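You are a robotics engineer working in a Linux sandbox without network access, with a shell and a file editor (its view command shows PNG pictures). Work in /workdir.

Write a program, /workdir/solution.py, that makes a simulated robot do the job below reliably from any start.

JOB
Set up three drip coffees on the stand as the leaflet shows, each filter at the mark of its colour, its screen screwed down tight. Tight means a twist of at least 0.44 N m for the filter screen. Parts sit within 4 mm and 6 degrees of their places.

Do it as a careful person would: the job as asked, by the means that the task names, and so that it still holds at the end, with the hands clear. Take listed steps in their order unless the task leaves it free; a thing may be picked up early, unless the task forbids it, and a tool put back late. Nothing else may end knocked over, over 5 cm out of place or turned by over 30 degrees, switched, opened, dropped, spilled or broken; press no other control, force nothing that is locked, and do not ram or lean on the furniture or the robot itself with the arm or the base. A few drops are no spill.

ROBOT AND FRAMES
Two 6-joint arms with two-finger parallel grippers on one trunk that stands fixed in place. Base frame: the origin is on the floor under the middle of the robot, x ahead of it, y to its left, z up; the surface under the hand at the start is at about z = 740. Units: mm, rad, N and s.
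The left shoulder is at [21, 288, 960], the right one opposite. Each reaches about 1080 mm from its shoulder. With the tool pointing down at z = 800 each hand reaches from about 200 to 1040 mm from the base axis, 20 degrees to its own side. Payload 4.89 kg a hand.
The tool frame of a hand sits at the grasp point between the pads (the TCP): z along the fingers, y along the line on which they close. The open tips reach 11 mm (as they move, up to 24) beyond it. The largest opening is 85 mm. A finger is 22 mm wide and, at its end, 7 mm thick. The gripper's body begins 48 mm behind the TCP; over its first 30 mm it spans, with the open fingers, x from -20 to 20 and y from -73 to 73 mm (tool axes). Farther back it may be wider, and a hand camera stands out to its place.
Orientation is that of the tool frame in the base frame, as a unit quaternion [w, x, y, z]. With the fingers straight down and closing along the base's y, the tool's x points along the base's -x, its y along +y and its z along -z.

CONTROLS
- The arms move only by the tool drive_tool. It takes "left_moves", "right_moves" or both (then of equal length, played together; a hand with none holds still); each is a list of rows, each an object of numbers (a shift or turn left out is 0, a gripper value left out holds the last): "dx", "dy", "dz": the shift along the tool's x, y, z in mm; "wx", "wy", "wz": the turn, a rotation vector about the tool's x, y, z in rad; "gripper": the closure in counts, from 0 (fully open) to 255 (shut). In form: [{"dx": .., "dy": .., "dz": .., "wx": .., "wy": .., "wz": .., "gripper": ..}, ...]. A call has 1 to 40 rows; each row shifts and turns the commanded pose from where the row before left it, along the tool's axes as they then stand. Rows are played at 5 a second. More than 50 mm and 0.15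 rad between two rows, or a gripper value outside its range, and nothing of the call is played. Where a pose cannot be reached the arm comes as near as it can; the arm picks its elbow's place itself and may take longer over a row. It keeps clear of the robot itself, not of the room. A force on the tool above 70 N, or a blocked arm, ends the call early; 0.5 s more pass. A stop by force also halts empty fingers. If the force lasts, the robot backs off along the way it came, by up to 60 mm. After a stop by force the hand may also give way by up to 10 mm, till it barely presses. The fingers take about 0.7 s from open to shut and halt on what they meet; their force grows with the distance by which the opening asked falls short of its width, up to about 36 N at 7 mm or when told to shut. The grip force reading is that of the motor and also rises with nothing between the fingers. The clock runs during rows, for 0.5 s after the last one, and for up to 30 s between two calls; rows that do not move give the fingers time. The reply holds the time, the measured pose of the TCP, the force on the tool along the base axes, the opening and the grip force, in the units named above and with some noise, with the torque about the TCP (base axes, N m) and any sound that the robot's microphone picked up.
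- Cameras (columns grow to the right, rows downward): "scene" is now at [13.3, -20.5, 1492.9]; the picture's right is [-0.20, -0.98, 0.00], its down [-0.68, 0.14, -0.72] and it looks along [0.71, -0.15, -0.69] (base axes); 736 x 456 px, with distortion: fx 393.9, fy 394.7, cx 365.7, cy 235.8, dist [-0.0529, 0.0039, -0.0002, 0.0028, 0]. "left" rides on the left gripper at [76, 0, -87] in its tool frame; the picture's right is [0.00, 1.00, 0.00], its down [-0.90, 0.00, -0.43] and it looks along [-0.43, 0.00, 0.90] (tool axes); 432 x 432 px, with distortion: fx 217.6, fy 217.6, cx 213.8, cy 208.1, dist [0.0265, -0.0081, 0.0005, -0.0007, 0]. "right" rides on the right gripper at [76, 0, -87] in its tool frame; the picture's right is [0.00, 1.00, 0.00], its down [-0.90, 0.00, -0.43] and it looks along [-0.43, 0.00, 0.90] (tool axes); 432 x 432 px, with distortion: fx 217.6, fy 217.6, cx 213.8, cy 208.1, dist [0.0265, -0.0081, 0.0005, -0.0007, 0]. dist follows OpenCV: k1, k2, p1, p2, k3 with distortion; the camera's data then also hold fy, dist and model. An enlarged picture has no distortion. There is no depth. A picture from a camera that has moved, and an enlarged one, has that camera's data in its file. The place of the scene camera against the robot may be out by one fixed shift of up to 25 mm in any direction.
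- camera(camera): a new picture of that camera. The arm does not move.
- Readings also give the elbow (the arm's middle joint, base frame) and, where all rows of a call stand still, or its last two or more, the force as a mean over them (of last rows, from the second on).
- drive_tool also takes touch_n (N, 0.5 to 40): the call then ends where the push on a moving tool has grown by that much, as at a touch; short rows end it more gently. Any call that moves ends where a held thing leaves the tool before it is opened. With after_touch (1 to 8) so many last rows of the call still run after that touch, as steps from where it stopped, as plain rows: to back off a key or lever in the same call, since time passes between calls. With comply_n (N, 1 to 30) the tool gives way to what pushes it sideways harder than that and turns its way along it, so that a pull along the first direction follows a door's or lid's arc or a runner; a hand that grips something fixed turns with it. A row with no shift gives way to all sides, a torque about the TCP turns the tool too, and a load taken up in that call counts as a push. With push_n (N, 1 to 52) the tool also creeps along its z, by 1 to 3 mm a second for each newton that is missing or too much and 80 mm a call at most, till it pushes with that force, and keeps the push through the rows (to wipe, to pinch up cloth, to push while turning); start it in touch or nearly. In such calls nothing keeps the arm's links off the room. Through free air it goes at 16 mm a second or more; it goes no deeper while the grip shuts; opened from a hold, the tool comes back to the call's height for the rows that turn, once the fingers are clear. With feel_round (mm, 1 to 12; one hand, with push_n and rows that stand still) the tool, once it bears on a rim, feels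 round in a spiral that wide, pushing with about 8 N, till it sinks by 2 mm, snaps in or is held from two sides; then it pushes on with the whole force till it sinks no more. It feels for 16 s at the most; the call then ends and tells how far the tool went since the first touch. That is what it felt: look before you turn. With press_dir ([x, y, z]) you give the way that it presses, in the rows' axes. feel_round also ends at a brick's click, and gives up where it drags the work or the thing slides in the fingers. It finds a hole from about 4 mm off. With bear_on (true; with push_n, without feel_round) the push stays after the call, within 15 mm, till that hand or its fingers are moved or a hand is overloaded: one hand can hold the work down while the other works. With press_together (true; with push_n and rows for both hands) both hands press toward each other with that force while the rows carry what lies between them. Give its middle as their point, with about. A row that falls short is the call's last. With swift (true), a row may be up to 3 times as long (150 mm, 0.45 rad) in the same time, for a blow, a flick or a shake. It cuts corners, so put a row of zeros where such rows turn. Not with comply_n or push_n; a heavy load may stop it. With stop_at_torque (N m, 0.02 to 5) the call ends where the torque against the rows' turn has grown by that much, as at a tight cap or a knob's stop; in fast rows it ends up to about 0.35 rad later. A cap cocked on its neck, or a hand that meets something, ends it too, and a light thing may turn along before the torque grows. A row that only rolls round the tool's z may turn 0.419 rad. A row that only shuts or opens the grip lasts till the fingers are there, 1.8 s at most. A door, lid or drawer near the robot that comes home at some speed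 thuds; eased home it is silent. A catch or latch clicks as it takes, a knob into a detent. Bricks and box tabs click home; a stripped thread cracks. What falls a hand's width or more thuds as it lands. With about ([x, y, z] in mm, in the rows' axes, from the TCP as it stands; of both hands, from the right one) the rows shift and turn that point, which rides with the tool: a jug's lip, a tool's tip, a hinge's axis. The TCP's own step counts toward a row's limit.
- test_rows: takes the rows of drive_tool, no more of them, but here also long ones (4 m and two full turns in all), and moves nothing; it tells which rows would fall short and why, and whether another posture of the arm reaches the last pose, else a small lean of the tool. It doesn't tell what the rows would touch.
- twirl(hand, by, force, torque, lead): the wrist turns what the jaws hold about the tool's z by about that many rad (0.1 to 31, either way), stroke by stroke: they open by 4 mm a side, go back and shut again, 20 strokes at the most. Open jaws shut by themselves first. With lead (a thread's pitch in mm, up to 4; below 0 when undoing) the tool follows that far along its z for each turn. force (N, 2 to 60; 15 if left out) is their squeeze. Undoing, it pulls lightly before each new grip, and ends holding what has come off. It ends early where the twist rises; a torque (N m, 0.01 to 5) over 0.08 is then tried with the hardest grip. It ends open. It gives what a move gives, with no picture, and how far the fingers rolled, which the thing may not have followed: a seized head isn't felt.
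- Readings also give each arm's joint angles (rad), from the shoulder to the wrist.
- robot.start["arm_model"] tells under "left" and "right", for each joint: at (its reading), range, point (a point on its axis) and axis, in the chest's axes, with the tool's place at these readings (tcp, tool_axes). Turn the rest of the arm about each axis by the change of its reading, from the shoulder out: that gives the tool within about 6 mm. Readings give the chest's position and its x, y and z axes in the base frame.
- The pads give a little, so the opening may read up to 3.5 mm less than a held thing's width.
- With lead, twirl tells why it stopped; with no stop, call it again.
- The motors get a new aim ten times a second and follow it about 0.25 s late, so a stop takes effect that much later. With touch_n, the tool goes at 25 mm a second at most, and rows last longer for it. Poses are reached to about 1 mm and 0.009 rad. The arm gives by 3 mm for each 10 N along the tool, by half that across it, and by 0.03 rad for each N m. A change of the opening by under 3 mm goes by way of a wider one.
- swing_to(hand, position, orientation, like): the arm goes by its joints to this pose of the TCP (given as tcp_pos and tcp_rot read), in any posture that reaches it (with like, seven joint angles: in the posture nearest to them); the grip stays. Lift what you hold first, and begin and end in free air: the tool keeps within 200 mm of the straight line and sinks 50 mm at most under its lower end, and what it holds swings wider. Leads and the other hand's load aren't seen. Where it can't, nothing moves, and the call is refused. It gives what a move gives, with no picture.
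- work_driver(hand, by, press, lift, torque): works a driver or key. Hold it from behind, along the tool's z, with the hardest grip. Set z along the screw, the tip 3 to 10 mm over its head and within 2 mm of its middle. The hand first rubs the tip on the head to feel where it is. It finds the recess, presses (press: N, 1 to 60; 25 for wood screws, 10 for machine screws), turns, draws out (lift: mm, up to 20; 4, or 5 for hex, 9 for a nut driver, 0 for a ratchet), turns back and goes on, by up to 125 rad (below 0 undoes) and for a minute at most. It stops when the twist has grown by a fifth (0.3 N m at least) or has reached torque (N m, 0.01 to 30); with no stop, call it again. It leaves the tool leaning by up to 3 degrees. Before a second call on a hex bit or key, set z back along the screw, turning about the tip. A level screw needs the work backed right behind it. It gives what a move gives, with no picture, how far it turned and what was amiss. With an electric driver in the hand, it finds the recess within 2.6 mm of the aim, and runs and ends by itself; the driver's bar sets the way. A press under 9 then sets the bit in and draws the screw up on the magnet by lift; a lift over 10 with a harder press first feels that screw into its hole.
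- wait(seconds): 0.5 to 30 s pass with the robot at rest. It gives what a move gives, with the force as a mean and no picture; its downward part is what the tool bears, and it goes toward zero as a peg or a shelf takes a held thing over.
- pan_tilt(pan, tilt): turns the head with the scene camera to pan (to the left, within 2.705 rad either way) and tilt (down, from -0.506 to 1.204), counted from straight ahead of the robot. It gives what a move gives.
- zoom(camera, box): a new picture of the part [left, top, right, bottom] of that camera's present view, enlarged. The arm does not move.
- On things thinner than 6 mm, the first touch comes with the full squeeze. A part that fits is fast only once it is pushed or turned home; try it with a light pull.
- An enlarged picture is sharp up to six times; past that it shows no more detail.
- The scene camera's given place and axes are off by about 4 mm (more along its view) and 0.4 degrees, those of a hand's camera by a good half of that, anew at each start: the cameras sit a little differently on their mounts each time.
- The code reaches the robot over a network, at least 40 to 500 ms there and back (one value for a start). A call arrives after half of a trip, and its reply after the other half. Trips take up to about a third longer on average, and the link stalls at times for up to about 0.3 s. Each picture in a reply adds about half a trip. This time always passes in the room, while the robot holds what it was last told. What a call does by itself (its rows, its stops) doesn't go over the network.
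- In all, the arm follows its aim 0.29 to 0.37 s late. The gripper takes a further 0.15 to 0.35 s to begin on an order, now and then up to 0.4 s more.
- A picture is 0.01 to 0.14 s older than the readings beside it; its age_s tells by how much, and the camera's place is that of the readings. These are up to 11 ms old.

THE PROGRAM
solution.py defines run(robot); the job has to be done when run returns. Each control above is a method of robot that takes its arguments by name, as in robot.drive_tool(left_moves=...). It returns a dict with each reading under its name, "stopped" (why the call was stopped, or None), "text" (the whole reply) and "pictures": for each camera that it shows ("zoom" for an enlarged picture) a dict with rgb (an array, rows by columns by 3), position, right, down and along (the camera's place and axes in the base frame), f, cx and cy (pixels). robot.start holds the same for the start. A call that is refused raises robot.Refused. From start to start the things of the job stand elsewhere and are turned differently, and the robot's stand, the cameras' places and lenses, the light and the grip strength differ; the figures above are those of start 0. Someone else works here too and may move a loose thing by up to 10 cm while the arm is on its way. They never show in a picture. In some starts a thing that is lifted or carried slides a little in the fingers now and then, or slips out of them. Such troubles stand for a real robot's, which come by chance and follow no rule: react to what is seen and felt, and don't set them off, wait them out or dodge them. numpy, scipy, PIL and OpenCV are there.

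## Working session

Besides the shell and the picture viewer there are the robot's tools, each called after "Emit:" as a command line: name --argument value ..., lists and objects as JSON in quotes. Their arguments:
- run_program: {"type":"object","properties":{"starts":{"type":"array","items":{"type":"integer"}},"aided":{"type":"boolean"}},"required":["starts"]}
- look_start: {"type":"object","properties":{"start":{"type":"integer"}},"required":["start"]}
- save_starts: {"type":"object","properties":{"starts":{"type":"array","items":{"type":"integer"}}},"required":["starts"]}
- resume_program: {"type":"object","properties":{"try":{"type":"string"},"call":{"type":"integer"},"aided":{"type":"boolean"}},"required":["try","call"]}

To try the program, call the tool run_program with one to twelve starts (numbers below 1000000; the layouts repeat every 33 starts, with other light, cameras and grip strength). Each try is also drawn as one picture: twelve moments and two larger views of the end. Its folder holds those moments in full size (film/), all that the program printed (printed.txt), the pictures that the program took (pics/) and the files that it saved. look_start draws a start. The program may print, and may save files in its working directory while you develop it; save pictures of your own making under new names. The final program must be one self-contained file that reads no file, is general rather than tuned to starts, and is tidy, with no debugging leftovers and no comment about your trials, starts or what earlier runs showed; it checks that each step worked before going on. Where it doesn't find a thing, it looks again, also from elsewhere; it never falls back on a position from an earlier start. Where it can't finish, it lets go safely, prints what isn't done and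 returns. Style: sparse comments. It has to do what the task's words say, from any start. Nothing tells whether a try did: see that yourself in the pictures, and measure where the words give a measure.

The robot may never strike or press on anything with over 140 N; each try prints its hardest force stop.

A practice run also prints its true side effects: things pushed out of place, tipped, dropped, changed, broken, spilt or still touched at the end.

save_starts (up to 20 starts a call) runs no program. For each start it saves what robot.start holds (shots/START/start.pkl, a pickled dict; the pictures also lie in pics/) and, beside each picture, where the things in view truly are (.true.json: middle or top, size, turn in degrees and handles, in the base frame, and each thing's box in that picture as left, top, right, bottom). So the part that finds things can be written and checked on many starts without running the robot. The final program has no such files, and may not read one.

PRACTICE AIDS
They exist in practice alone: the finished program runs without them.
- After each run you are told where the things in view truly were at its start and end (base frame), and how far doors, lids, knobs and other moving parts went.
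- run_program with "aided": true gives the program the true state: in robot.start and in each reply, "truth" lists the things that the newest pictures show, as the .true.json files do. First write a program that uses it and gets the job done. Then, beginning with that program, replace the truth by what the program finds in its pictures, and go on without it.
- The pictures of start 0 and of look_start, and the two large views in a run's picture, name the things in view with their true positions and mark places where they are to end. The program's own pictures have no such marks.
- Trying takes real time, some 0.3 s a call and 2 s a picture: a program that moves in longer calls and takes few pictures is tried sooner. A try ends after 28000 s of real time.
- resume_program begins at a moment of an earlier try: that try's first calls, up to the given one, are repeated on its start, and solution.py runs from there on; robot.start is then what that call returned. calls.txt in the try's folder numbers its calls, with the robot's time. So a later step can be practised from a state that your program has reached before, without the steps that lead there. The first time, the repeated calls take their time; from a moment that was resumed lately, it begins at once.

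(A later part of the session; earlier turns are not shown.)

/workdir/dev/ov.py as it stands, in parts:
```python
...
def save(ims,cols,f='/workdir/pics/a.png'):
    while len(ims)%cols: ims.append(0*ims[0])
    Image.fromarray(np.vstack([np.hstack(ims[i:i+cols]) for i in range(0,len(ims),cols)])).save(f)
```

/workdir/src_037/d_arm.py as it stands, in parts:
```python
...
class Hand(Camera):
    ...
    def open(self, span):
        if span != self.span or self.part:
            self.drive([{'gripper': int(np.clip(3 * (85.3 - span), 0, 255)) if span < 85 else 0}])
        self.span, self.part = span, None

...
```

View /workdir/runs/038_start115/film.png

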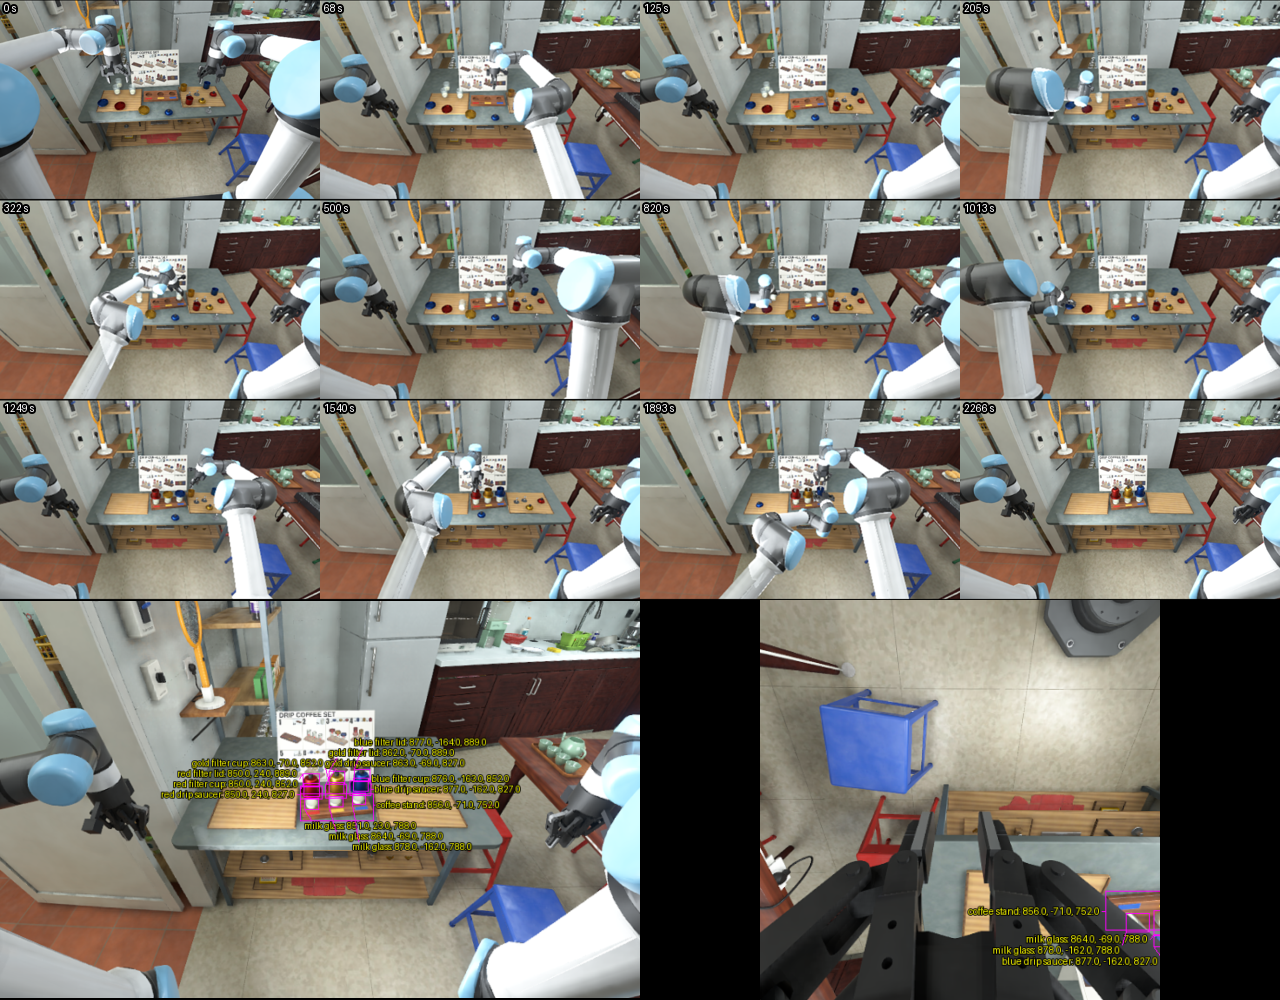

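```bash
cd /workdir && grep "pan_tilt" runs/038_start115/calls.txt | tr '\n' ';'; echo; grep "pan_tilt" runs/038_start114/calls.txt | tr '\n' ';'; echo; grep "pan_tilt" runs/038_start123/calls.txt | tr '\n' ';'; echo; grep -c zoom runs/038_start115/calls.txt; ls runs/038_start115/pics/*zoom.png | wc -l; cat dev/log.py | head -120; ls dev
```

```text
3 6.7 s pan_tilt;57 126.0 s pan_tilt;234 395.0 s pan_tilt;287 473.9 s pan_tilt;350 584.6 s pan_tilt;415 695.5 s pan_tilt;442 736.0 s pan_tilt;462 769.8 s pan_tilt;739 1179.9 s pan_tilt;
3 6.0 s pan_tilt;67 131.1 s pan_tilt;553 895.7 s pan_tilt;
3 6.7 s pan_tilt;288 492.3 s pan_tilt;
350
350


# ---- dev logging
import time as _t, pickle as _pk, traceback as _tb, sys as _sys
_T0=_t.time()
import builtins as _b
_LOG=open('log.txt','w')
_S={'n':0,'t':0}
def print(*a):
    _b.print(*a,file=_LOG,flush=True)
    if str(a[0]).startswith('Trouble') and not isinstance(a[1],Trouble): _b.print(_tb.format_exc(),file=_LOG,flush=True); _b.print('BUG',repr(a[1]))
    if str(a[0]).startswith(('Trouble','Giving','Not done','cpu','twists')): _b.print('#%d'%_S['n'],*a)
def _now(): return '%5.0f/%4.0f #%d'%(_S['t'],_t.time()-_T0,_S['n'])
_TRUTH={}
def _near(name,p):
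    T=[t for t in _TRUTH.get('last') or [] if name in t['name']]
    if not T or p is None: return ''
    t=min(T,key=lambda t:norm(np.array(t['centre'])-p[:3]))
    return 'truth d=%s tilt %s'%(np.round(p[:3]-t['centre'],1),t['tilt'])
class _Spy:
    def __init__(s,robot): s._r=robot; s.start=robot.start; s.Refused=robot.Refused
    def __getattr__(s,name):
        def call(**kw):
            r=getattr(s._r,name)(**kw); _S['n']+=1; _S['t']=r.get('t',_S['t'])
            if r.get('truth'): _TRUTH['last']=r['truth']; _TRUTH['n']=_S['n']
            if name=='drive_tool':
                ex=[l for l in r['text'].split('\n') if not l.startswith(('t:','left','right','chest','head','stopped'))]
                ex=[l for l in ex if not l.startswith(('hardest press','stops so far'))]
                if ex: print('    #%d'%_S['n'],str(ex)[:260])
                if r['stopped'] and 'as much as was asked' not in r['stopped']: print('    #%d STOP'%_S['n'],r['stopped'][:160])
            return r
        return call
def _wrap(cls,name,before=None,after=None):
    f=getattr(cls,name) if cls else globals()[name]
    def g(*a,**k):
        if before: before(*a,**k)
        r=f(*a,**k)
        if after: after(r,*a,**k)
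        return r
    if cls: setattr(cls,name,staticmethod(g) if isinstance(cls.__dict__.get(name),staticmethod) else g)
    else: globals()[name]=g
_r=lambda v,n=1:np.round(v,n)+0
_SP=lambda s:[k for k in('STANDING','LOOSE','LEVEL') if globals()[k] is s][0]
_wrap(None,'refine',after=lambda r,P,part,pose,spread:print('  #%d refine'%_S['n'],_SP(spread),part,'%.2f'%r[0],_r(r[1][:3]),'moved',_r(r[1][:3]-pose[:3]),'tilt %.1f'%np.degrees(norm(r[1][3:5])),_near(part.shape.name,r[1])))
_wrap(Job,'locate',after=lambda r,j,c,kind,pose:print('  #%d locate'%_S['n'],c.name,kind[0].name,kind[1],'from',_r(pose[:3],0),'%.2f'%r[0],r[1] is not None and (_r(r[1][:3]).tolist(),'tilt %.0f'%np.degrees(norm(r[1][3:]))),_near(kind[0].name,r[1])))
_wrap(Job,'seated',after=lambda r,*a:r or print('  NOT SEATED'))
_wrap(Hand,'swing_home',after=lambda r,h:print('  SWING',h.side,h.read('tcp_pos'),h.read('joint angles'),h.readings['stopped']))
_wrap(None,'find_held',after=lambda r,P,part,pose,*a:print('  #%d refine HELD'%_S['n'],part,'%.2f'%r[0],_r(r[1][:3]),'moved',_r(r[1][:3]-pose[:3]),'tilt %.1f'%np.degrees(norm(r[1][3:5])),_near(part.shape.name,r[1])))
_wrap(Job,'inspect',after=lambda r,h:print('    held',_r(h.held[0]),_r(np.degrees(h.held[1])),'open',h.read('opening')))
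_wrap(Job,'pick',before=lambda j,h,part,g,hd:print(_now(),'PICK',part,_r(part.pose[:3],0),h.side,'head %.0f lean %.0f'%(np.degrees(hd),np.degrees(g.lean)),'broad'*bool(g.broad)),after=lambda r,*a:r or print('  replan'))
_wrap(Job,'place',before=lambda j,h,hd,goal,well=None:print(_now(),'PLACE',h.part,_r(goal[:3]),well,'head %.0f'%np.degrees(hd)))
_wrap(Job,'carry',before=lambda j,part,plans,goal,well=None:print(_now(),'carry',part,'cost %.1f'%plans[0][0],well))
_wrap(Job,'tighten',before=lambda j,w:print(_now(),'TIGHTEN',w),after=lambda r,j,w:print('  twist',j.twists))
_wrap(Job,'bring_stand',before=lambda j:print(_now(),'BRING',_r(j.room.stand,2)))
_wrap(None,'stand_move',after=lambda r,room,limit,skip=():print('  stand_move',limit,None if r is None else _r(r-room.stand,2),[str(p) for p in skip]))
for _n in ('make_way','put_right','set_aside','search','review','leave'): _wrap(Job,_n,before=lambda j,*a,_n=_n:print(_now(),_n.upper()))
_wrap(Job,'sight_stand',after=lambda r,j,*a:print('  #%d stand'%_S['n'],_r(j.room.stand,2),_near('stand',j.room.stand)))
_wrap(Hand,'feel',after=lambda r,h,p,*a,**k:print('    #%d feel'%_S['n'],h.side,r,'short',_r(h.position-p),'F',h.read('ft_force')))
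_wrap(Hand,'close',after=lambda r,h,w:print('    close',h.side,w,r,h.read('opening')))
_wrap(Hand,'aim',after=lambda r,h,point,target,way=None:print('    aim',_r((target-h.position-h.rotation@point)[:2],2)))
def _room(r,j):
    R=j.room; print(_now(),'stand',_r(R.stand[[0,1,5]],2),R.marks,'table',_r(R.table[[0,1,5]],2),'leaflet',_r(R.leaflet[[0,1,5]],2).tolist(),'boards',[_r(b[[0,1,5]],2).tolist() for b in R.boards],'missing',[(s.name,c) for s,c in j.missing()],'mount',_r(j.head.mount[:3]))
    print('  truth',[(t['name'],t['centre'],t['tilt']) for t in _TRUTH.get('last') or [] if t['tilt']>12 or t['centre'][2]<700])
    if j.begun: print('  loose',[(str(p),_r(p.pose[:3],0).tolist(),round(np.degrees(norm(p.pose[3:])))) for p in R.loose()])
_wrap(Job,'survey',after=_room)
_wrap(None,'calibrate',after=lambda r,pictures,stand:print('  mount',_r(r[0][:3],2),_r(np.degrees(r[0][3:]),2),'stand',_r(r[1][:2],2),_r(np.degrees(r[1][5]),2),len(pictures),_near('stand',r[1])))
def _dump(r,j):
    _room(r,j); R=j.room; _S['d']=_S.get('d',-1)+1
    _pk.dump(dict(stand=R.stand,table=R.table,leaflet=R.leaflet,boards=R.boards,marks=R.marks,parts=[(p.shape.name,p.colour,p.pose,p.well) for p in R.parts],mounts={s:h.mount for s,h in j.hands.items()},head=j.head.mount),open('room%s.pkl'%(_S['d'] or ''),'wb'))
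_wrap(Job,'look_round',after=_dump)
def _sp(p,room,*a,**k):
    if p and _sys._getframe(2).f_code.co_name=='tighten': print('  screwing',round(p[0],1),p[1],'holder z',_r(p[3][1][:,2],2),_r(np.degrees(p[4]),0),round(np.degrees(p[5])))
_wrap(None,'screwing_plan',after=_sp)
def _yaws(h):
    return [(t['name'][-3:],t['yaw']) for t in _TRUTH.get('last') or [] if t['name'][-3:] in('een','cup') and norm(np.array(t['centre'][:2])-h.position[:2])<15],_TRUTH.get('n')
def _tw(r,h,rows,**o):
    if 'stop_at_torque' in o or _sys._getframe(2).f_code.co_name=='wrench': print('    #%d tw'%_S['n'],bool(r),h.read('wrist_torque')[2],h.readings[('left' if h.side=='right' else 'right')+'_wrist_torque'][2],h.read('ft_force'),h.read('tcp_pos'),h.read('opening'),'hd %.0f'%np.degrees(np.arctan2(h.rotation[1,0],h.rotation[0,0])),_yaws(h))
_wrap(Hand,'drive',after=_tw)
_wrap(Job,'report',after=lambda r,j:print('twists',[_r(np.array(v),2).tolist() for v in j.twists]))
_run=run
def run(robot):
    import resource
    _run(_Spy(robot))
    print('cpu %.0f s, real %.0f s, robot %.0f s, peak %.0f MB'%(_t.process_time(),_t.time()-_T0,_S['t'],resource.getrusage(0).ru_maxrss/1e3))
def _stk(j,w):
    a=j.room.wells()[w,:2]
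    return [(t['name'][-3:],_r(np.array(t['centre'][:2])-a).tolist(),t['centre'][2],t['tilt']) for t in _TRUTH.get('last') or [] if norm(np.array(t['centre'][:2])-a)<12 and 'stand' not in t['name']],_TRUTH.get('n')
_wrap(Job,'recentre',before=lambda j,h,w,hd:print(_now(),'CENTRE',w,_stk(j,w)),after=lambda r,j,h,w,hd:print('  centred',_stk(j,w)))
chk.py
ds.py
ds2.py
err.py
log.py
m1.py
m2.py
m3.py
m4.py
m5.py
m6.py
m7.py
m8.py
m9.py
meas.py
mock.py
off.py
only_survey.py
ov.py
over.py
paints.py
radii.py
reach.py
reach2.py
selfc.py
sim.py
sm.py
swing.py
t1.py
t10.py
t11.py
t12.py
t2.py
t3.py
t4.py
t5.py
t6.py
t7.py
t8.py
t9.py
tw.py
twist.py
vt.py
x0.py
x1.py
```

```bash
cd /workdir && cat > /tmp/mont.py <<'E'
from PIL import Image, ImageDraw
import glob,os,sys
def pics(run):
    f=sorted(glob.glob(f'runs/{run}/pics/*_zoom.png'),key=lambda p:int(os.path.basename(p).split('_')[0]))
    z=[int(l.split()[0]) for l in open(f'runs/{run}/calls.txt') if 'zoom' in l]
    return dict(zip(z,f))
def mont(run,calls,cols,w,h,out='/tmp/m.png'):
    P=pics(run); L=[(c,P[c]) for c in calls if c in P]
    W=Image.new('RGB',(cols*w,-(-len(L)//cols)*h))
    for i,(c,p) in enumerate(L):
        im=Image.open(p).convert('RGB'); im.thumbnail((w,h)); ImageDraw.Draw(im).text((3,3),f'call {c} {os.path.basename(p)[:4]}',fill=(255,255,0))
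        W.paste(im,((i%cols)*w,(i//cols)*h))
    W.save(out)
if __name__=='__main__':
    mont(sys.argv[1],eval(sys.argv[2]),*map(int,sys.argv[3:6]))
E
python /tmp/mont.py 038_start115 "[5,59,60,236,464,465]" 2 736 456; grep zoom runs/038_start115/calls.txt | awk '$1>44 && $1<540 {printf "%s ",$1}'
```

```text
48 49 58 59 60 61 62 63 64 65 66 69 72 73 79 80 82 88 91 97 102 103 106 112 117 118 121 128 133 134 137 143 148 149 152 158 163 164 167 168 174 175 178 194 198 199 205 206 208 226 229 230 231 235 236 237 238 239 240 241 242 243 245 246 247 248 249 250 252 254 258 264 269 270 273 279 284 285 288 289 290 291 292 293 294 295 296 299 300 301 302 304 307 308 311 312 313 314 315 316 318 319 320 321 322 326 328 329 330 331 335 336 337 338 343 346 348 351 352 353 354 355 356 357 358 359 361 362 363 364 365 367 368 370 371 372 376 377 378 379 380 381 384 385 386 387 390 392 393 394 395 396 400 401 402 406 410 412 416 417 418 419 420 421 422 423 424 427 428 429 431 433 439 440 443 444 445 446 447 448 449 450 451 453 455 459 460 463 464 465 466 467 468 469 470 471 474 475 476 477 478 480 482 487 493 498 499 502 509 514 515 518 524 529 530 533 539 
```

View /tmp/m.png

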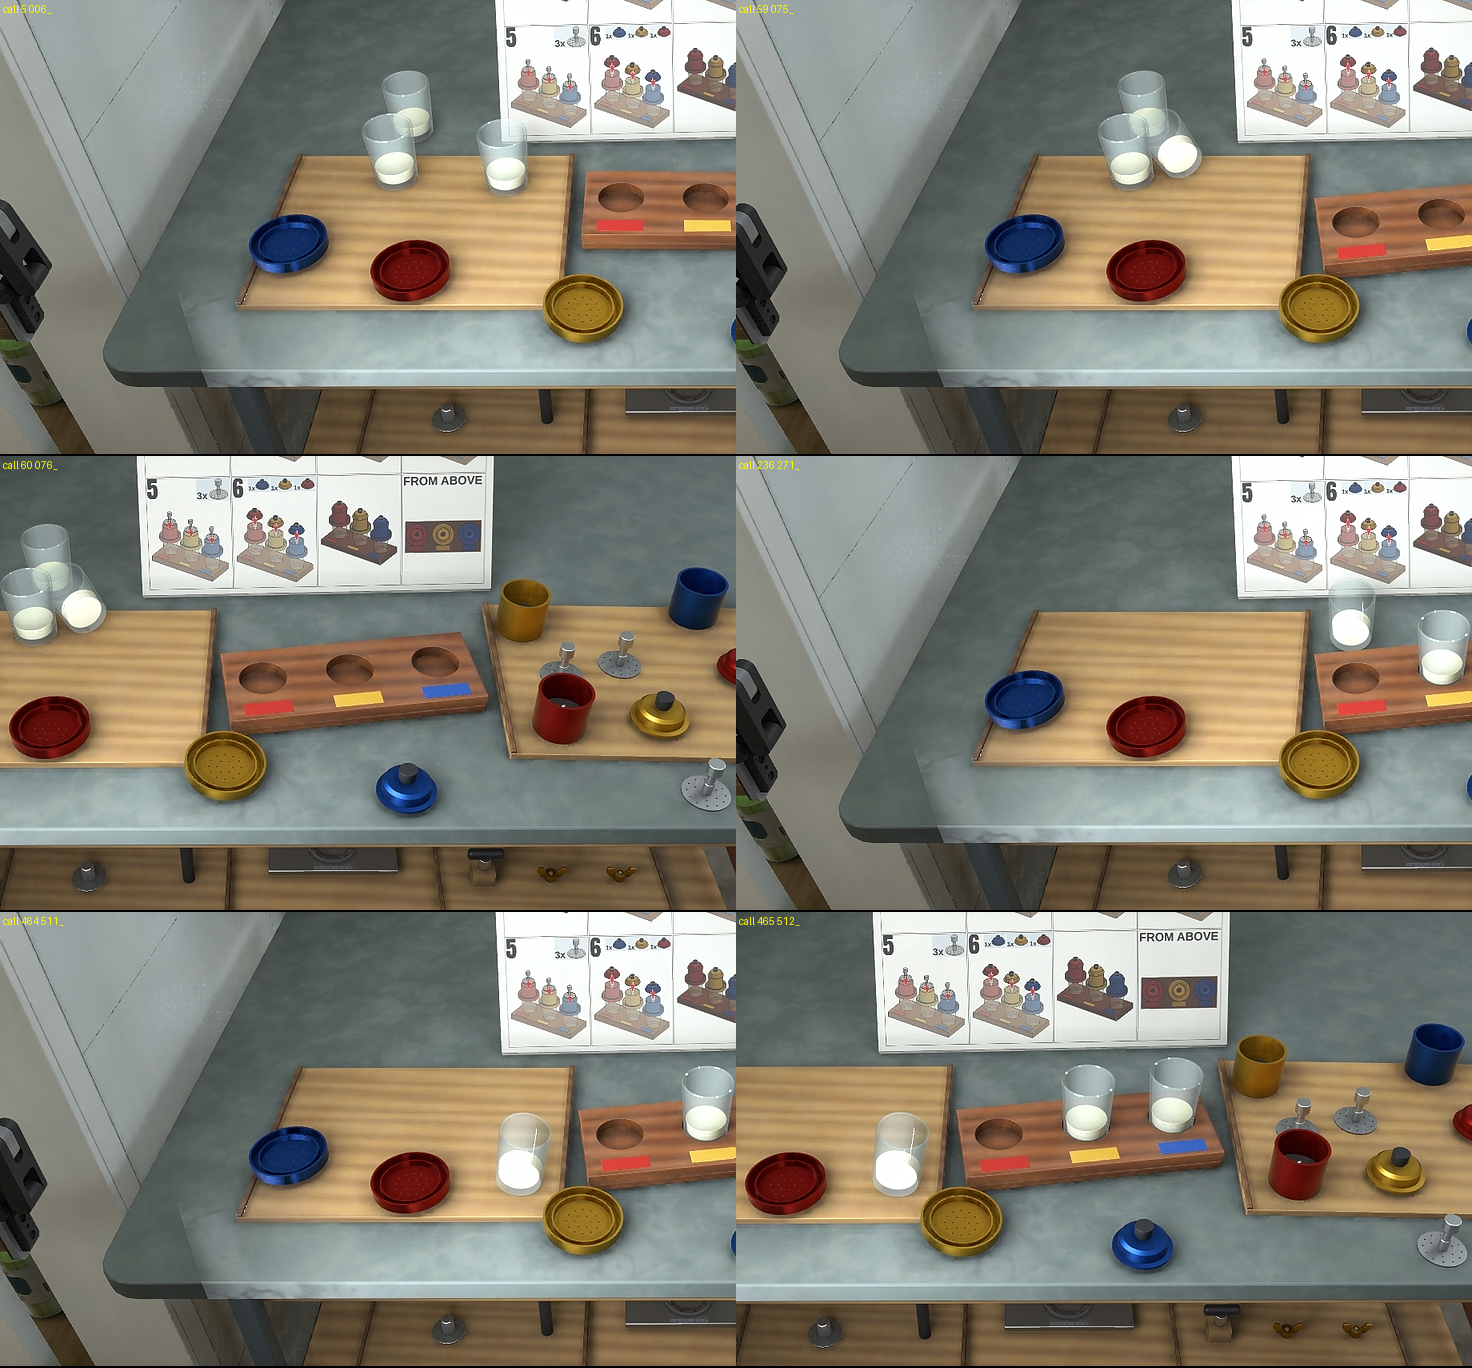

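```bash
cd /workdir && python /tmp/mont.py 038_start115 "[62,66,69,72,73,79,80,88,102,103,117,118,133,134,148,149,163,164,167,168,174,175,178,194,198,199,205,206,226,229,230,231,239,245,246,250]" 9 210 210; python - <<'E'
import sys; sys.path.insert(0,'/tmp')
import os; os.chdir('/workdir')
from mont import *
mont('038_start115',[252,254,258,264,269,270,273,279,284,285,289,292,299,300,352,355,361,362,417,420,427,428,429,431,433,439,440,444,447,453,459,460,467,474,475,476,477,478,480,482,487,493,498,499,509],9,210,200,'/tmp/m2.png')
E
```

```text
(no output)
```

View /tmp/m.png

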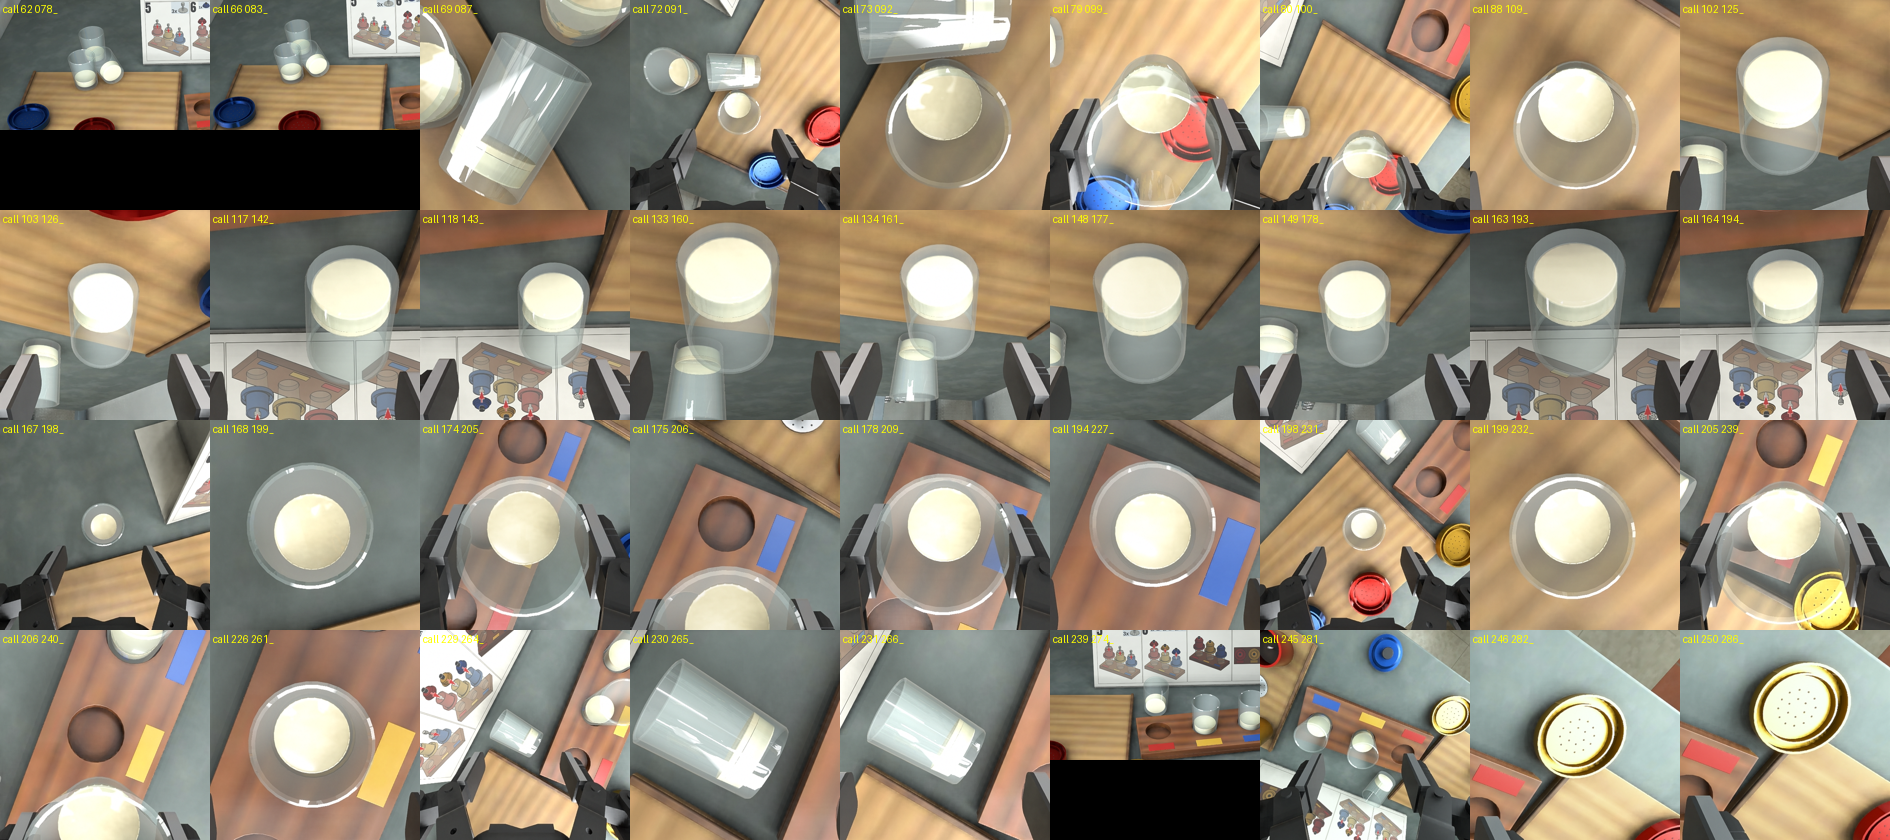

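View /tmp/m2.png

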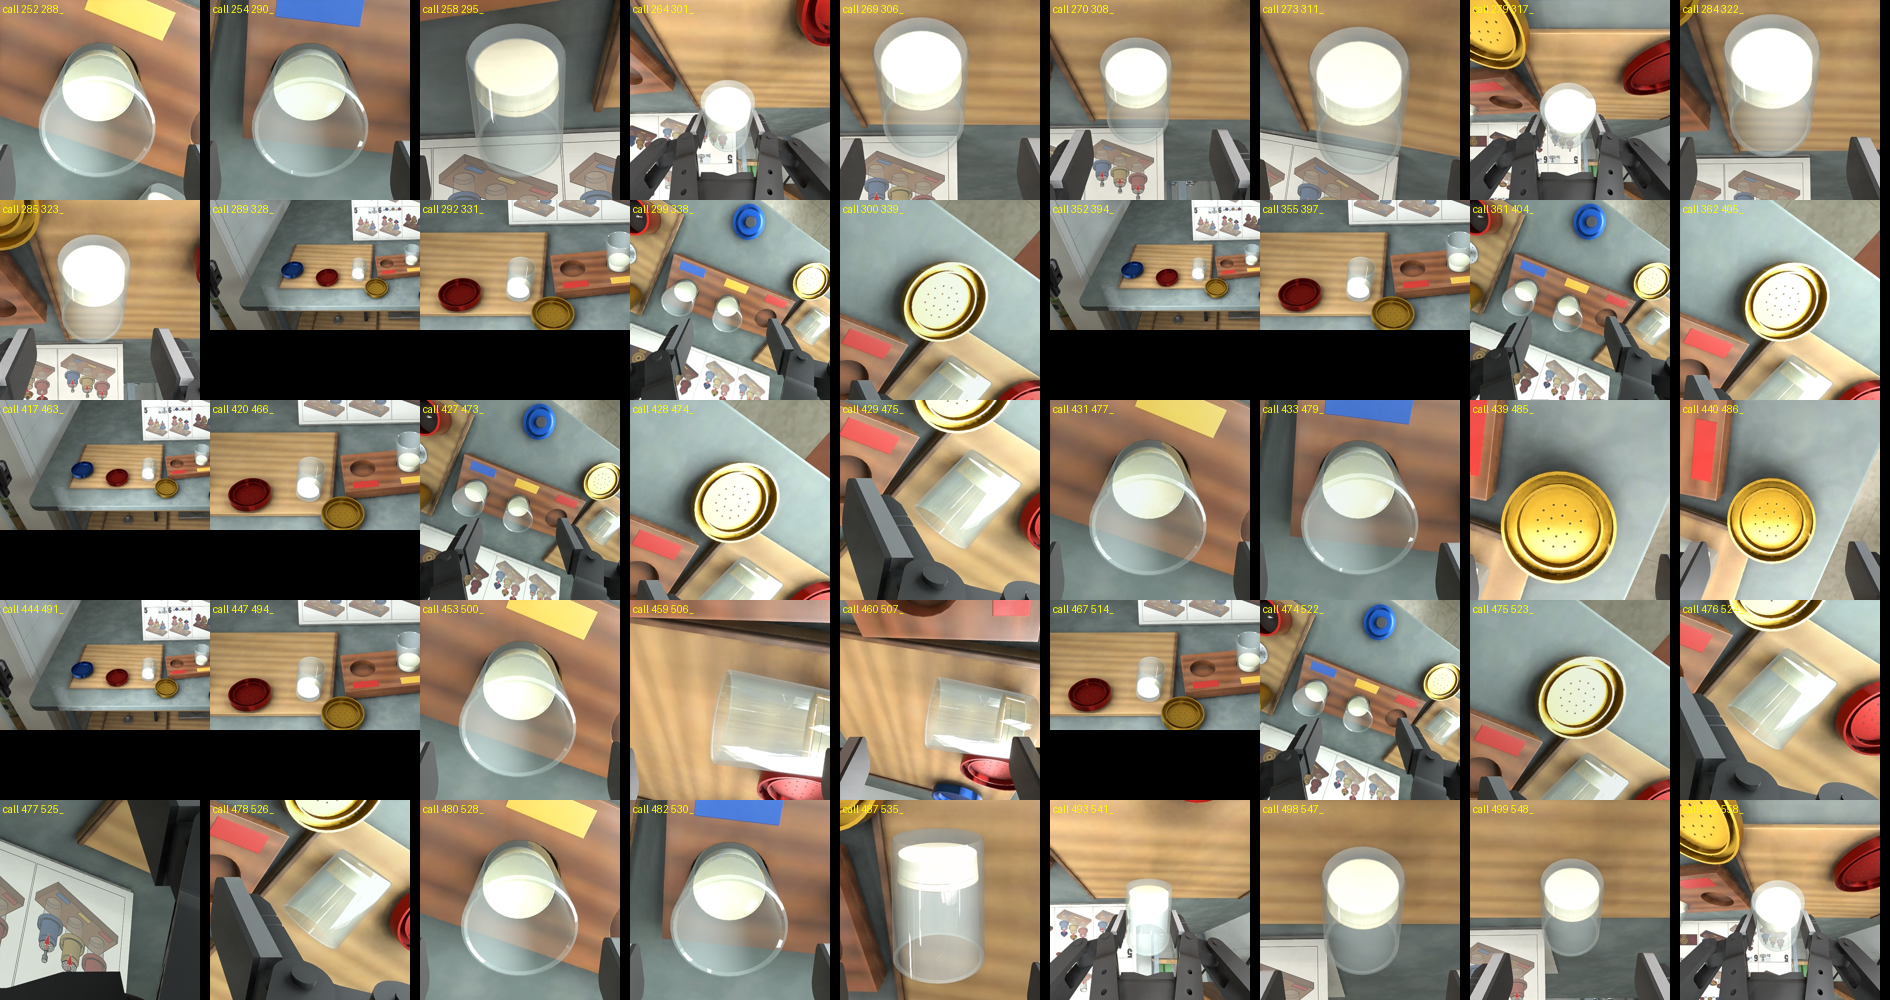

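```bash
cd /workdir && sed -n 1,135p src/e_plan.py; grep -n "GLASS\b" src/b_shapes.py; grep -n "class Part" -A42 src/b_shapes.py src/d_arm.py | cut -d- -f3- | head -60
```

```text
# ---------------------------------------------------------------- planning

LEANS = np.radians([0, 10, 20, 30, 38, 45, 52, 58])
HEADINGS = np.radians(np.arange(0, 360, 15))
NEVER = 1e3


class Grip:
    """How a part lies in the fingers. lean is the tool's against the part, poise the tool's when it is set down."""
    # Width where it is held, opening to take it, height of the fingertips over its foot.
    USUAL = {GLASS: (56, 74, 42), SAUCER: (80, 85, 6), CUP: (56, 74, 25), SCREEN: (16, 36, 30.5), LID: (18, 38, 24)}
    # For a fallen part: width and height of its broadest hold, and the tilt from which it drops back on its foot.
    BROAD = {GLASS: (54, 40, 0.25), SAUCER: (80, 13, 0.8), CUP: (56, 25, 0.45), SCREEN: (46.5, 1, 0.6),
             LID: (59, 7, 0.7)}

    def __init__(self, shape, lean, broad, middle=None):
        self.shape, self.lean, self.broad, self.axis = shape, lean, broad, tool(0, lean)[2]
        self.poise = np.clip(lean, -0.6, LEANS[-1])
        self.cost = 5 * abs(self.poise)
        if broad:
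            self.width, height, most = self.BROAD[shape]
            self.opening, self.approach = min(85, self.width + 18), 35
            self.middle = (0, 0, tip_length(self.width) - 7) + (shape.height / 2 - height) * self.axis
            left = abs(lean - self.poise) / most
            self.cost += 8 * left ** 2 if left < 1 else 40
        else:
            self.width, self.opening, tips = self.USUAL[shape]
            self.approach = min(BACK, (shape.height - tips + 5) / np.cos(lean))
            x = -9 * min(1, lean / 0.8)
            rise = shape.height / 2 - tips - (x + 11) * np.sin(lean)
            self.middle = (x, 0, tip_length(self.width)) + rise * self.axis
        if middle is not None:
            self.middle = middle
        self.load = load_balls(shape, self.middle, self.axis)
        self.balls = np.r_[hand_balls(self.width), self.load]
        self.lookout = 30 * UP if broad else self.view_past()

    def view_past(self):
        """From where the part is set down to where the camera sees its seat past it, for heading 0."""
        def bearing(points):
            return np.arctan2(CAMERA[0] - points[:, 0], points[:, 2] - CAMERA[2])

        seat = ring(31, (27 if self.shape is SCREEN else 8) - self.shape.height / 2, 12)
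        for back in range(0, 200, 5):
            shift = np.array([-back, 0, self.shape.height + 22])
            if bearing(self.middle + (seat - shift) @ tool(0, self.lean)).max() < bearing(self.load).min():
                break
        return shift

    def taking(self, pose, heading):
        rotation = turn(pose[3:]) @ tool(heading, self.lean)
        return pose[:3] - rotation @ self.middle, rotation

    def setting(self, pose, heading):
        """The tool's pose at which the part, or else a fingertip, comes down on the foot of the given pose."""
        rotation = tool(heading, self.poise)
        front = self.balls[self.balls[:, 2] > -10] if self.broad else self.load
        position = pose[:3] - rotation @ self.middle
        position[..., 2] = pose[2] - self.shape.height / 2 - (front @ np.r_[tool(0, self.poise)[2], -1]).min()
        return position, rotation


@lru_cache(maxsize=None)
def grips(shape, broad):
    return [Grip(shape, lean, broad) for lean in (np.radians(np.arange(-138, 139, 8)) if broad else LEANS)]


def strain(spare, roll, gap):
    cost = 40 / (np.maximum(gap, 0) + 1) + 30 / (np.maximum(spare, 0) + 2) + 2 * ramp(np.abs(roll), 2.5, 3)
    return np.where((gap < 2.5) | (spare < 3), NEVER, cost)


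def grip_costs(room, side, choices, pose, skip, setting):
    """Cost and wrist roll, by grip and heading, of taking a part at a pose or of setting it down there."""
    stops, rotations = [], []
    for grip in choices:
        position, rotation = (grip.setting if setting else grip.taking)(pose, HEADINGS)
        above = spin(HEADINGS) @ grip.lookout if setting else 30 * UP
        stops.append([position + 3 * UP * (setting and grip.broad), position - BACK / 2 * rotation[..., 2],
                      position - BACK * rotation[..., 2], position + (42 if setting else 15) * UP, position + above])
        rotations.append([rotation] * 5)
    opening = min(grip.opening, grip.width + 10) if setting else grip.opening
    spare, roll, gap = room.judge(side, np.swapaxes(stops, 0, 1), np.swapaxes(rotations, 0, 1),
                                  hand_balls(opening), skip)
    spare[1:] += 15 * (spare[1:] > 3)
    return strain(spare.min(0), roll[0], gap.min(0)), roll[0]


def transfers(choices, take, give):
    """(cost, grip, heading to take, heading to give) of the best ways from one pose to another."""
    (take_cost, take_roll), (give_cost, give_roll) = take, give
    rolled = np.abs(take_roll[:, :, None] - give_roll[:, None])
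    own, lean = np.array([(grip.cost, abs(grip.poise)) for grip in choices]).T[..., None, None]
    cost = (take_cost[:, :, None] + give_cost[:, None] + own + rolled * (0.2 + lean)
            + NEVER * ((lean > 0.3) & (rolled > 2.6)))
    best = zip(*np.unravel_index(np.argsort(cost, axis=None)[:8], cost.shape))
    return [(cost[i, j, k], choices[i], HEADINGS[j], HEADINGS[k]) for i, j, k in best if cost[i, j, k] < NEVER]


def free_spots(room, part, near):
    """Poses of a part on flat, free places of the table and boards, the handiest first."""
    places = room.table[:3] + grid(np.arange(70, 380, 25), np.arange(-500, 501, 25), [0])
    radius, flat = part.shape.radius, np.ones(len(places), bool)
    for board in room.boards:
        off_board = outside(places, board, (250, 330))
        flat &= np.abs(off_board + 4) > radius + 14
        places[off_board < 0, 2] = TABLE + 8
    gap = np.min([norm(places[:, :2] - other.pose[:2]) - other.shape.radius for other in room.parts]
                 + [room.off_stand(places), room.off_leaflet(places)], 0) - radius
    cost = norm(places[:, :2] - near) - 4 * np.minimum(gap, 60)
    poses, usable = pose_of(places + UP * part.shape.height / 2), flat & (gap > 22)
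    return [group[0] for group in peaks(poses[usable], -cost[usable], 70, 10)]


HOLD_HEIGHT = SEATS[CUP] + 33
HOLD_SHORT = 9.0
KNOB_HEIGHT = SEATS[SCREEN] + 28.5 + tip_length(16)
DISC_HEIGHT = SEATS[SCREEN] - THREAD + 2 + tip_length(16)


def longest_run(flags):
    edges = np.flatnonzero(np.diff(np.r_[0, flags, 0])).reshape(-1, 2)
    return edges[np.argmax(np.diff(edges))] if len(edges) else (0, 0)


def upright_reach(side, places):
    """The reach to spare of an upright hand above screens at these places."""
    places = places * (1, 1, 0) + UP * (KNOB_HEIGHT + 20)
    return posture(side, places, np.broadcast_to(tool(0), places.shape + (3,)))[0]


def holder_poses(centre, stand_turn, backs=(0,)):
    """Poses from which a hand may hold a cup from the side, with its camera below."""
120:GLASS = Lathe('glass', [(0, 8, 'milk'), (21.4, 8, 'milk'), (22, 22, 'milk'), (0, 22, None)],
136:STEPS = (GLASS, SAUCER, CUP, SCREEN, LID)
138:SEATS = {GLASS: TABLE + 12, SAUCER: TABLE + 77, CUP: TABLE + 87, SCREEN: TABLE + 110, LID: TABLE + 131}
src/d_arm.py:75:class Part:
    def __init__(self, shape, colour, pose, well=None):
        self.shape, self.colour, self.pose, self.well = shape, colour, pose, well

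    @property
    def kind(self):
        return self.shape, self.colour

    @property
    def fallen(self):
        return norm(self.pose[3:]) > 0.55

    def overlaps(self, other):
        """Whether the two cannot both be where they are thought to be."""
        if {self.shape, other.shape} == {SCREEN, CUP} and other.well is not None:
            return False
        apart = self.pose[:3] - other.pose[:3]
        return (norm(apart[:2]) < 0.7 * (self.shape.radius + other.shape.radius)
                and abs(apart[2]) < 0.35 * (self.shape.height + other.shape.height))

    @property
    def resting(self):
        """Whether it stands on the table or a board."""
        return not self.fallen and self.pose[2] - self.shape.height / 2 < TABLE + 17

    def __str__(self):
        return f'{self.colour} {self.shape.name}' if self.shape in TINTED else self.shape.name


class Room:
    """What is known of the table and all on it."""

    def __init__(self):
        self.stand = self.leaflet = self.table = None
        self.boards, self.parts, self.marks = [], [], []
        self.other_arm = np.zeros((0, 4))

    def loose(self):
        return [part for part in self.parts if part.well is None]

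    def stack(self, well):
        return sorted((part for part in self.parts if part.well == well), key=lambda part: part.pose[2])
```

```bash
cd /workdir && sed -n 88,122p runs/038_start115/calls.txt | tr '\n' ';'; python /tmp/mont.py 038_start115 "[91,97,102,106,112,117,502,509,514,518,524,529,530,533,539,544,545,548,549,555]" 7 260 260; grep zoom runs/038_start115/calls.txt | awk '$1>530 && $1<620 {printf "%s ",$1}'; sed -n '/^class Hand/,$p' src/d_arm.py
```

```text
88 177.2 s zoom;89 179.0 s drive_tool;90 183.2 s drive_tool;91 183.3 s zoom;92 185.1 s drive_tool;93 187.8 s drive_tool;94 189.8 s drive_tool;95 191.4 s drive_tool;96 194.5 s drive_tool;97 194.7 s zoom;98 196.8 s drive_tool;99 199.5 s drive_tool;100 200.8 s drive_tool;101 202.6 s drive_tool;102 202.7 s zoom;103 203.2 s zoom;104 205.3 s drive_tool;105 207.1 s drive_tool;106 207.2 s zoom;107 208.8 s drive_tool;108 211.8 s drive_tool;109 214.0 s drive_tool;110 215.6 s drive_tool;111 219.1 s drive_tool;112 219.3 s zoom;113 220.7 s drive_tool;114 223.1 s drive_tool;115 225.1 s drive_tool;116 226.8 s drive_tool;117 226.9 s zoom;118 227.4 s zoom;119 229.2 s drive_tool;120 230.5 s drive_tool;121 230.7 s zoom;122 232.3 s drive_tool;533 539 544 545 548 554 559 560 563 569 574 575 578 584 589 592 593 599 600 602 class Hand(Camera):
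    def __init__(self, robot, side, readings):
        super().__init__(robot, side)
        self.side, self.readings = side, readings
        self.span, self.part, self.grip, self.held = 85.0, None, None, None
        self.home = list(self.read('joint angles'))

    def read(self, name):
        return self.readings[f'{self.side}_{name}']

    @property
    def position(self):
        return np.array(self.read('tcp_pos'), float)

    @property
    def rotation(self):
        return Rotation.from_quat(np.roll(self.read('tcp_rot'), -1)).as_matrix()

    def place(self):
        return self.position + self.rotation @ CAMERA, self.rotation @ CAMERA_AXES

    def balls(self):
        own = hand_balls(self.span)
        return np.concatenate([own, load_balls(self.part.shape, *self.held)]) if self.part else own

    def foot(self):
        return self.held[0] - self.part.shape.height / 2 * self.held[1]

    def drive(self, rows, **options):
        """Plays rows; gives the reason if they were stopped."""
        for first in range(0, len(rows), 40):
            self.readings.update(self.robot.drive_tool(**{self.side + '_moves': rows[first:first + 40]}, **options))
            if self.readings['stopped']:
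                break
        return self.readings['stopped']

    def follow(self, positions, rotations, **options):
        shifts = apply(rotations[:-1].transpose(0, 2, 1), np.diff(positions, axis=0))
        turns = turn_vector(rotations[:-1].transpose(0, 2, 1) @ rotations[1:])
        rows = [dict(zip(('dx', 'dy', 'dz', 'wx', 'wy', 'wz'), row)) for row in np.c_[shifts, turns].tolist()]
        return self.drive(rows + [{'dz': 0.0}] * (not options), **options)

    def move(self, position, rotation=None, step=25.0, **options):
        start = self.rotation
        change = np.zeros(3) if rotation is None else turn_vector(rotation @ start.T)
        count = int(max(norm(position - self.position) / step, norm(change) / 0.12)) + 2
        return self.follow(np.linspace(self.position, position, count),
                           turn(np.linspace(0 * change, change, count)) @ start, **options)

    def glide(self, position, rotation=None, step=25.0):
        if stopped := self.move(position, rotation, step):
            raise Trouble(stopped)

    def feel(self, position, force=4.0, step=3.5):
        """Goes slowly toward a position; tells whether it touched something."""
        return bool(self.move(position, step=step, touch_n=force))

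    def swing_home(self):
        self.readings.update(self.robot.swing_to(hand=self.side, position=PARKED[self.side].tolist(),
                                                 orientation=[0, 0, 1, 0], like=self.home))

    def back_off(self):
        self.glide(self.position - BACK * self.rotation[:, 2], step=18)

    def aim(self, point, target, way=UP):
        """Lines a point of the tool frame up with a target; the last bit goes by the wrist, which is finer."""
        for _ in range(5):
            position, rotation = self.position, self.rotation
            miss = target - position - rotation @ point
            miss -= (miss @ way) * way
            if norm(miss) < 0.35:
                return
            if norm(miss) > 1.4:
                self.glide(position + miss)
                continue
            lever = rotation @ (point + (0, 0, WRIST))
            tilted = turn(np.cross(lever, miss - way * (miss @ lever) / (way @ lever)) / (lever @ lever)) @ rotation
            self.glide(position + WRIST * (tilted - rotation)[:, 2], tilted)

    def push(self):
        """How hard the fingertips press."""
        return -(self.read('ft_force') @ self.rotation[:, 2])

    def ease(self):
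        for _ in range(6):
            if self.push() > 2.5:
                self.drive([{'dz': -0.17 * self.push()}] * 2 + [{'dz': 0.0}])

    def open(self, span):
        if span != self.span or self.part:
            self.drive([{'gripper': int(np.clip(3 * (85.3 - span), 0, 255)) if span < 85 else 0}])
        self.span, self.part = span, None

    def close(self, width):
        """Shuts the fingers; tells whether they hold something that wide."""
        self.drive([{'gripper': 255}])
        self.span = width
        return self.holds()

    def holds(self):
        return -4.5 < self.read('opening') - self.span < 2.5

    def check_hold(self):
        if not self.holds():
            raise Trouble(f'the {self.part} slipped out')
```

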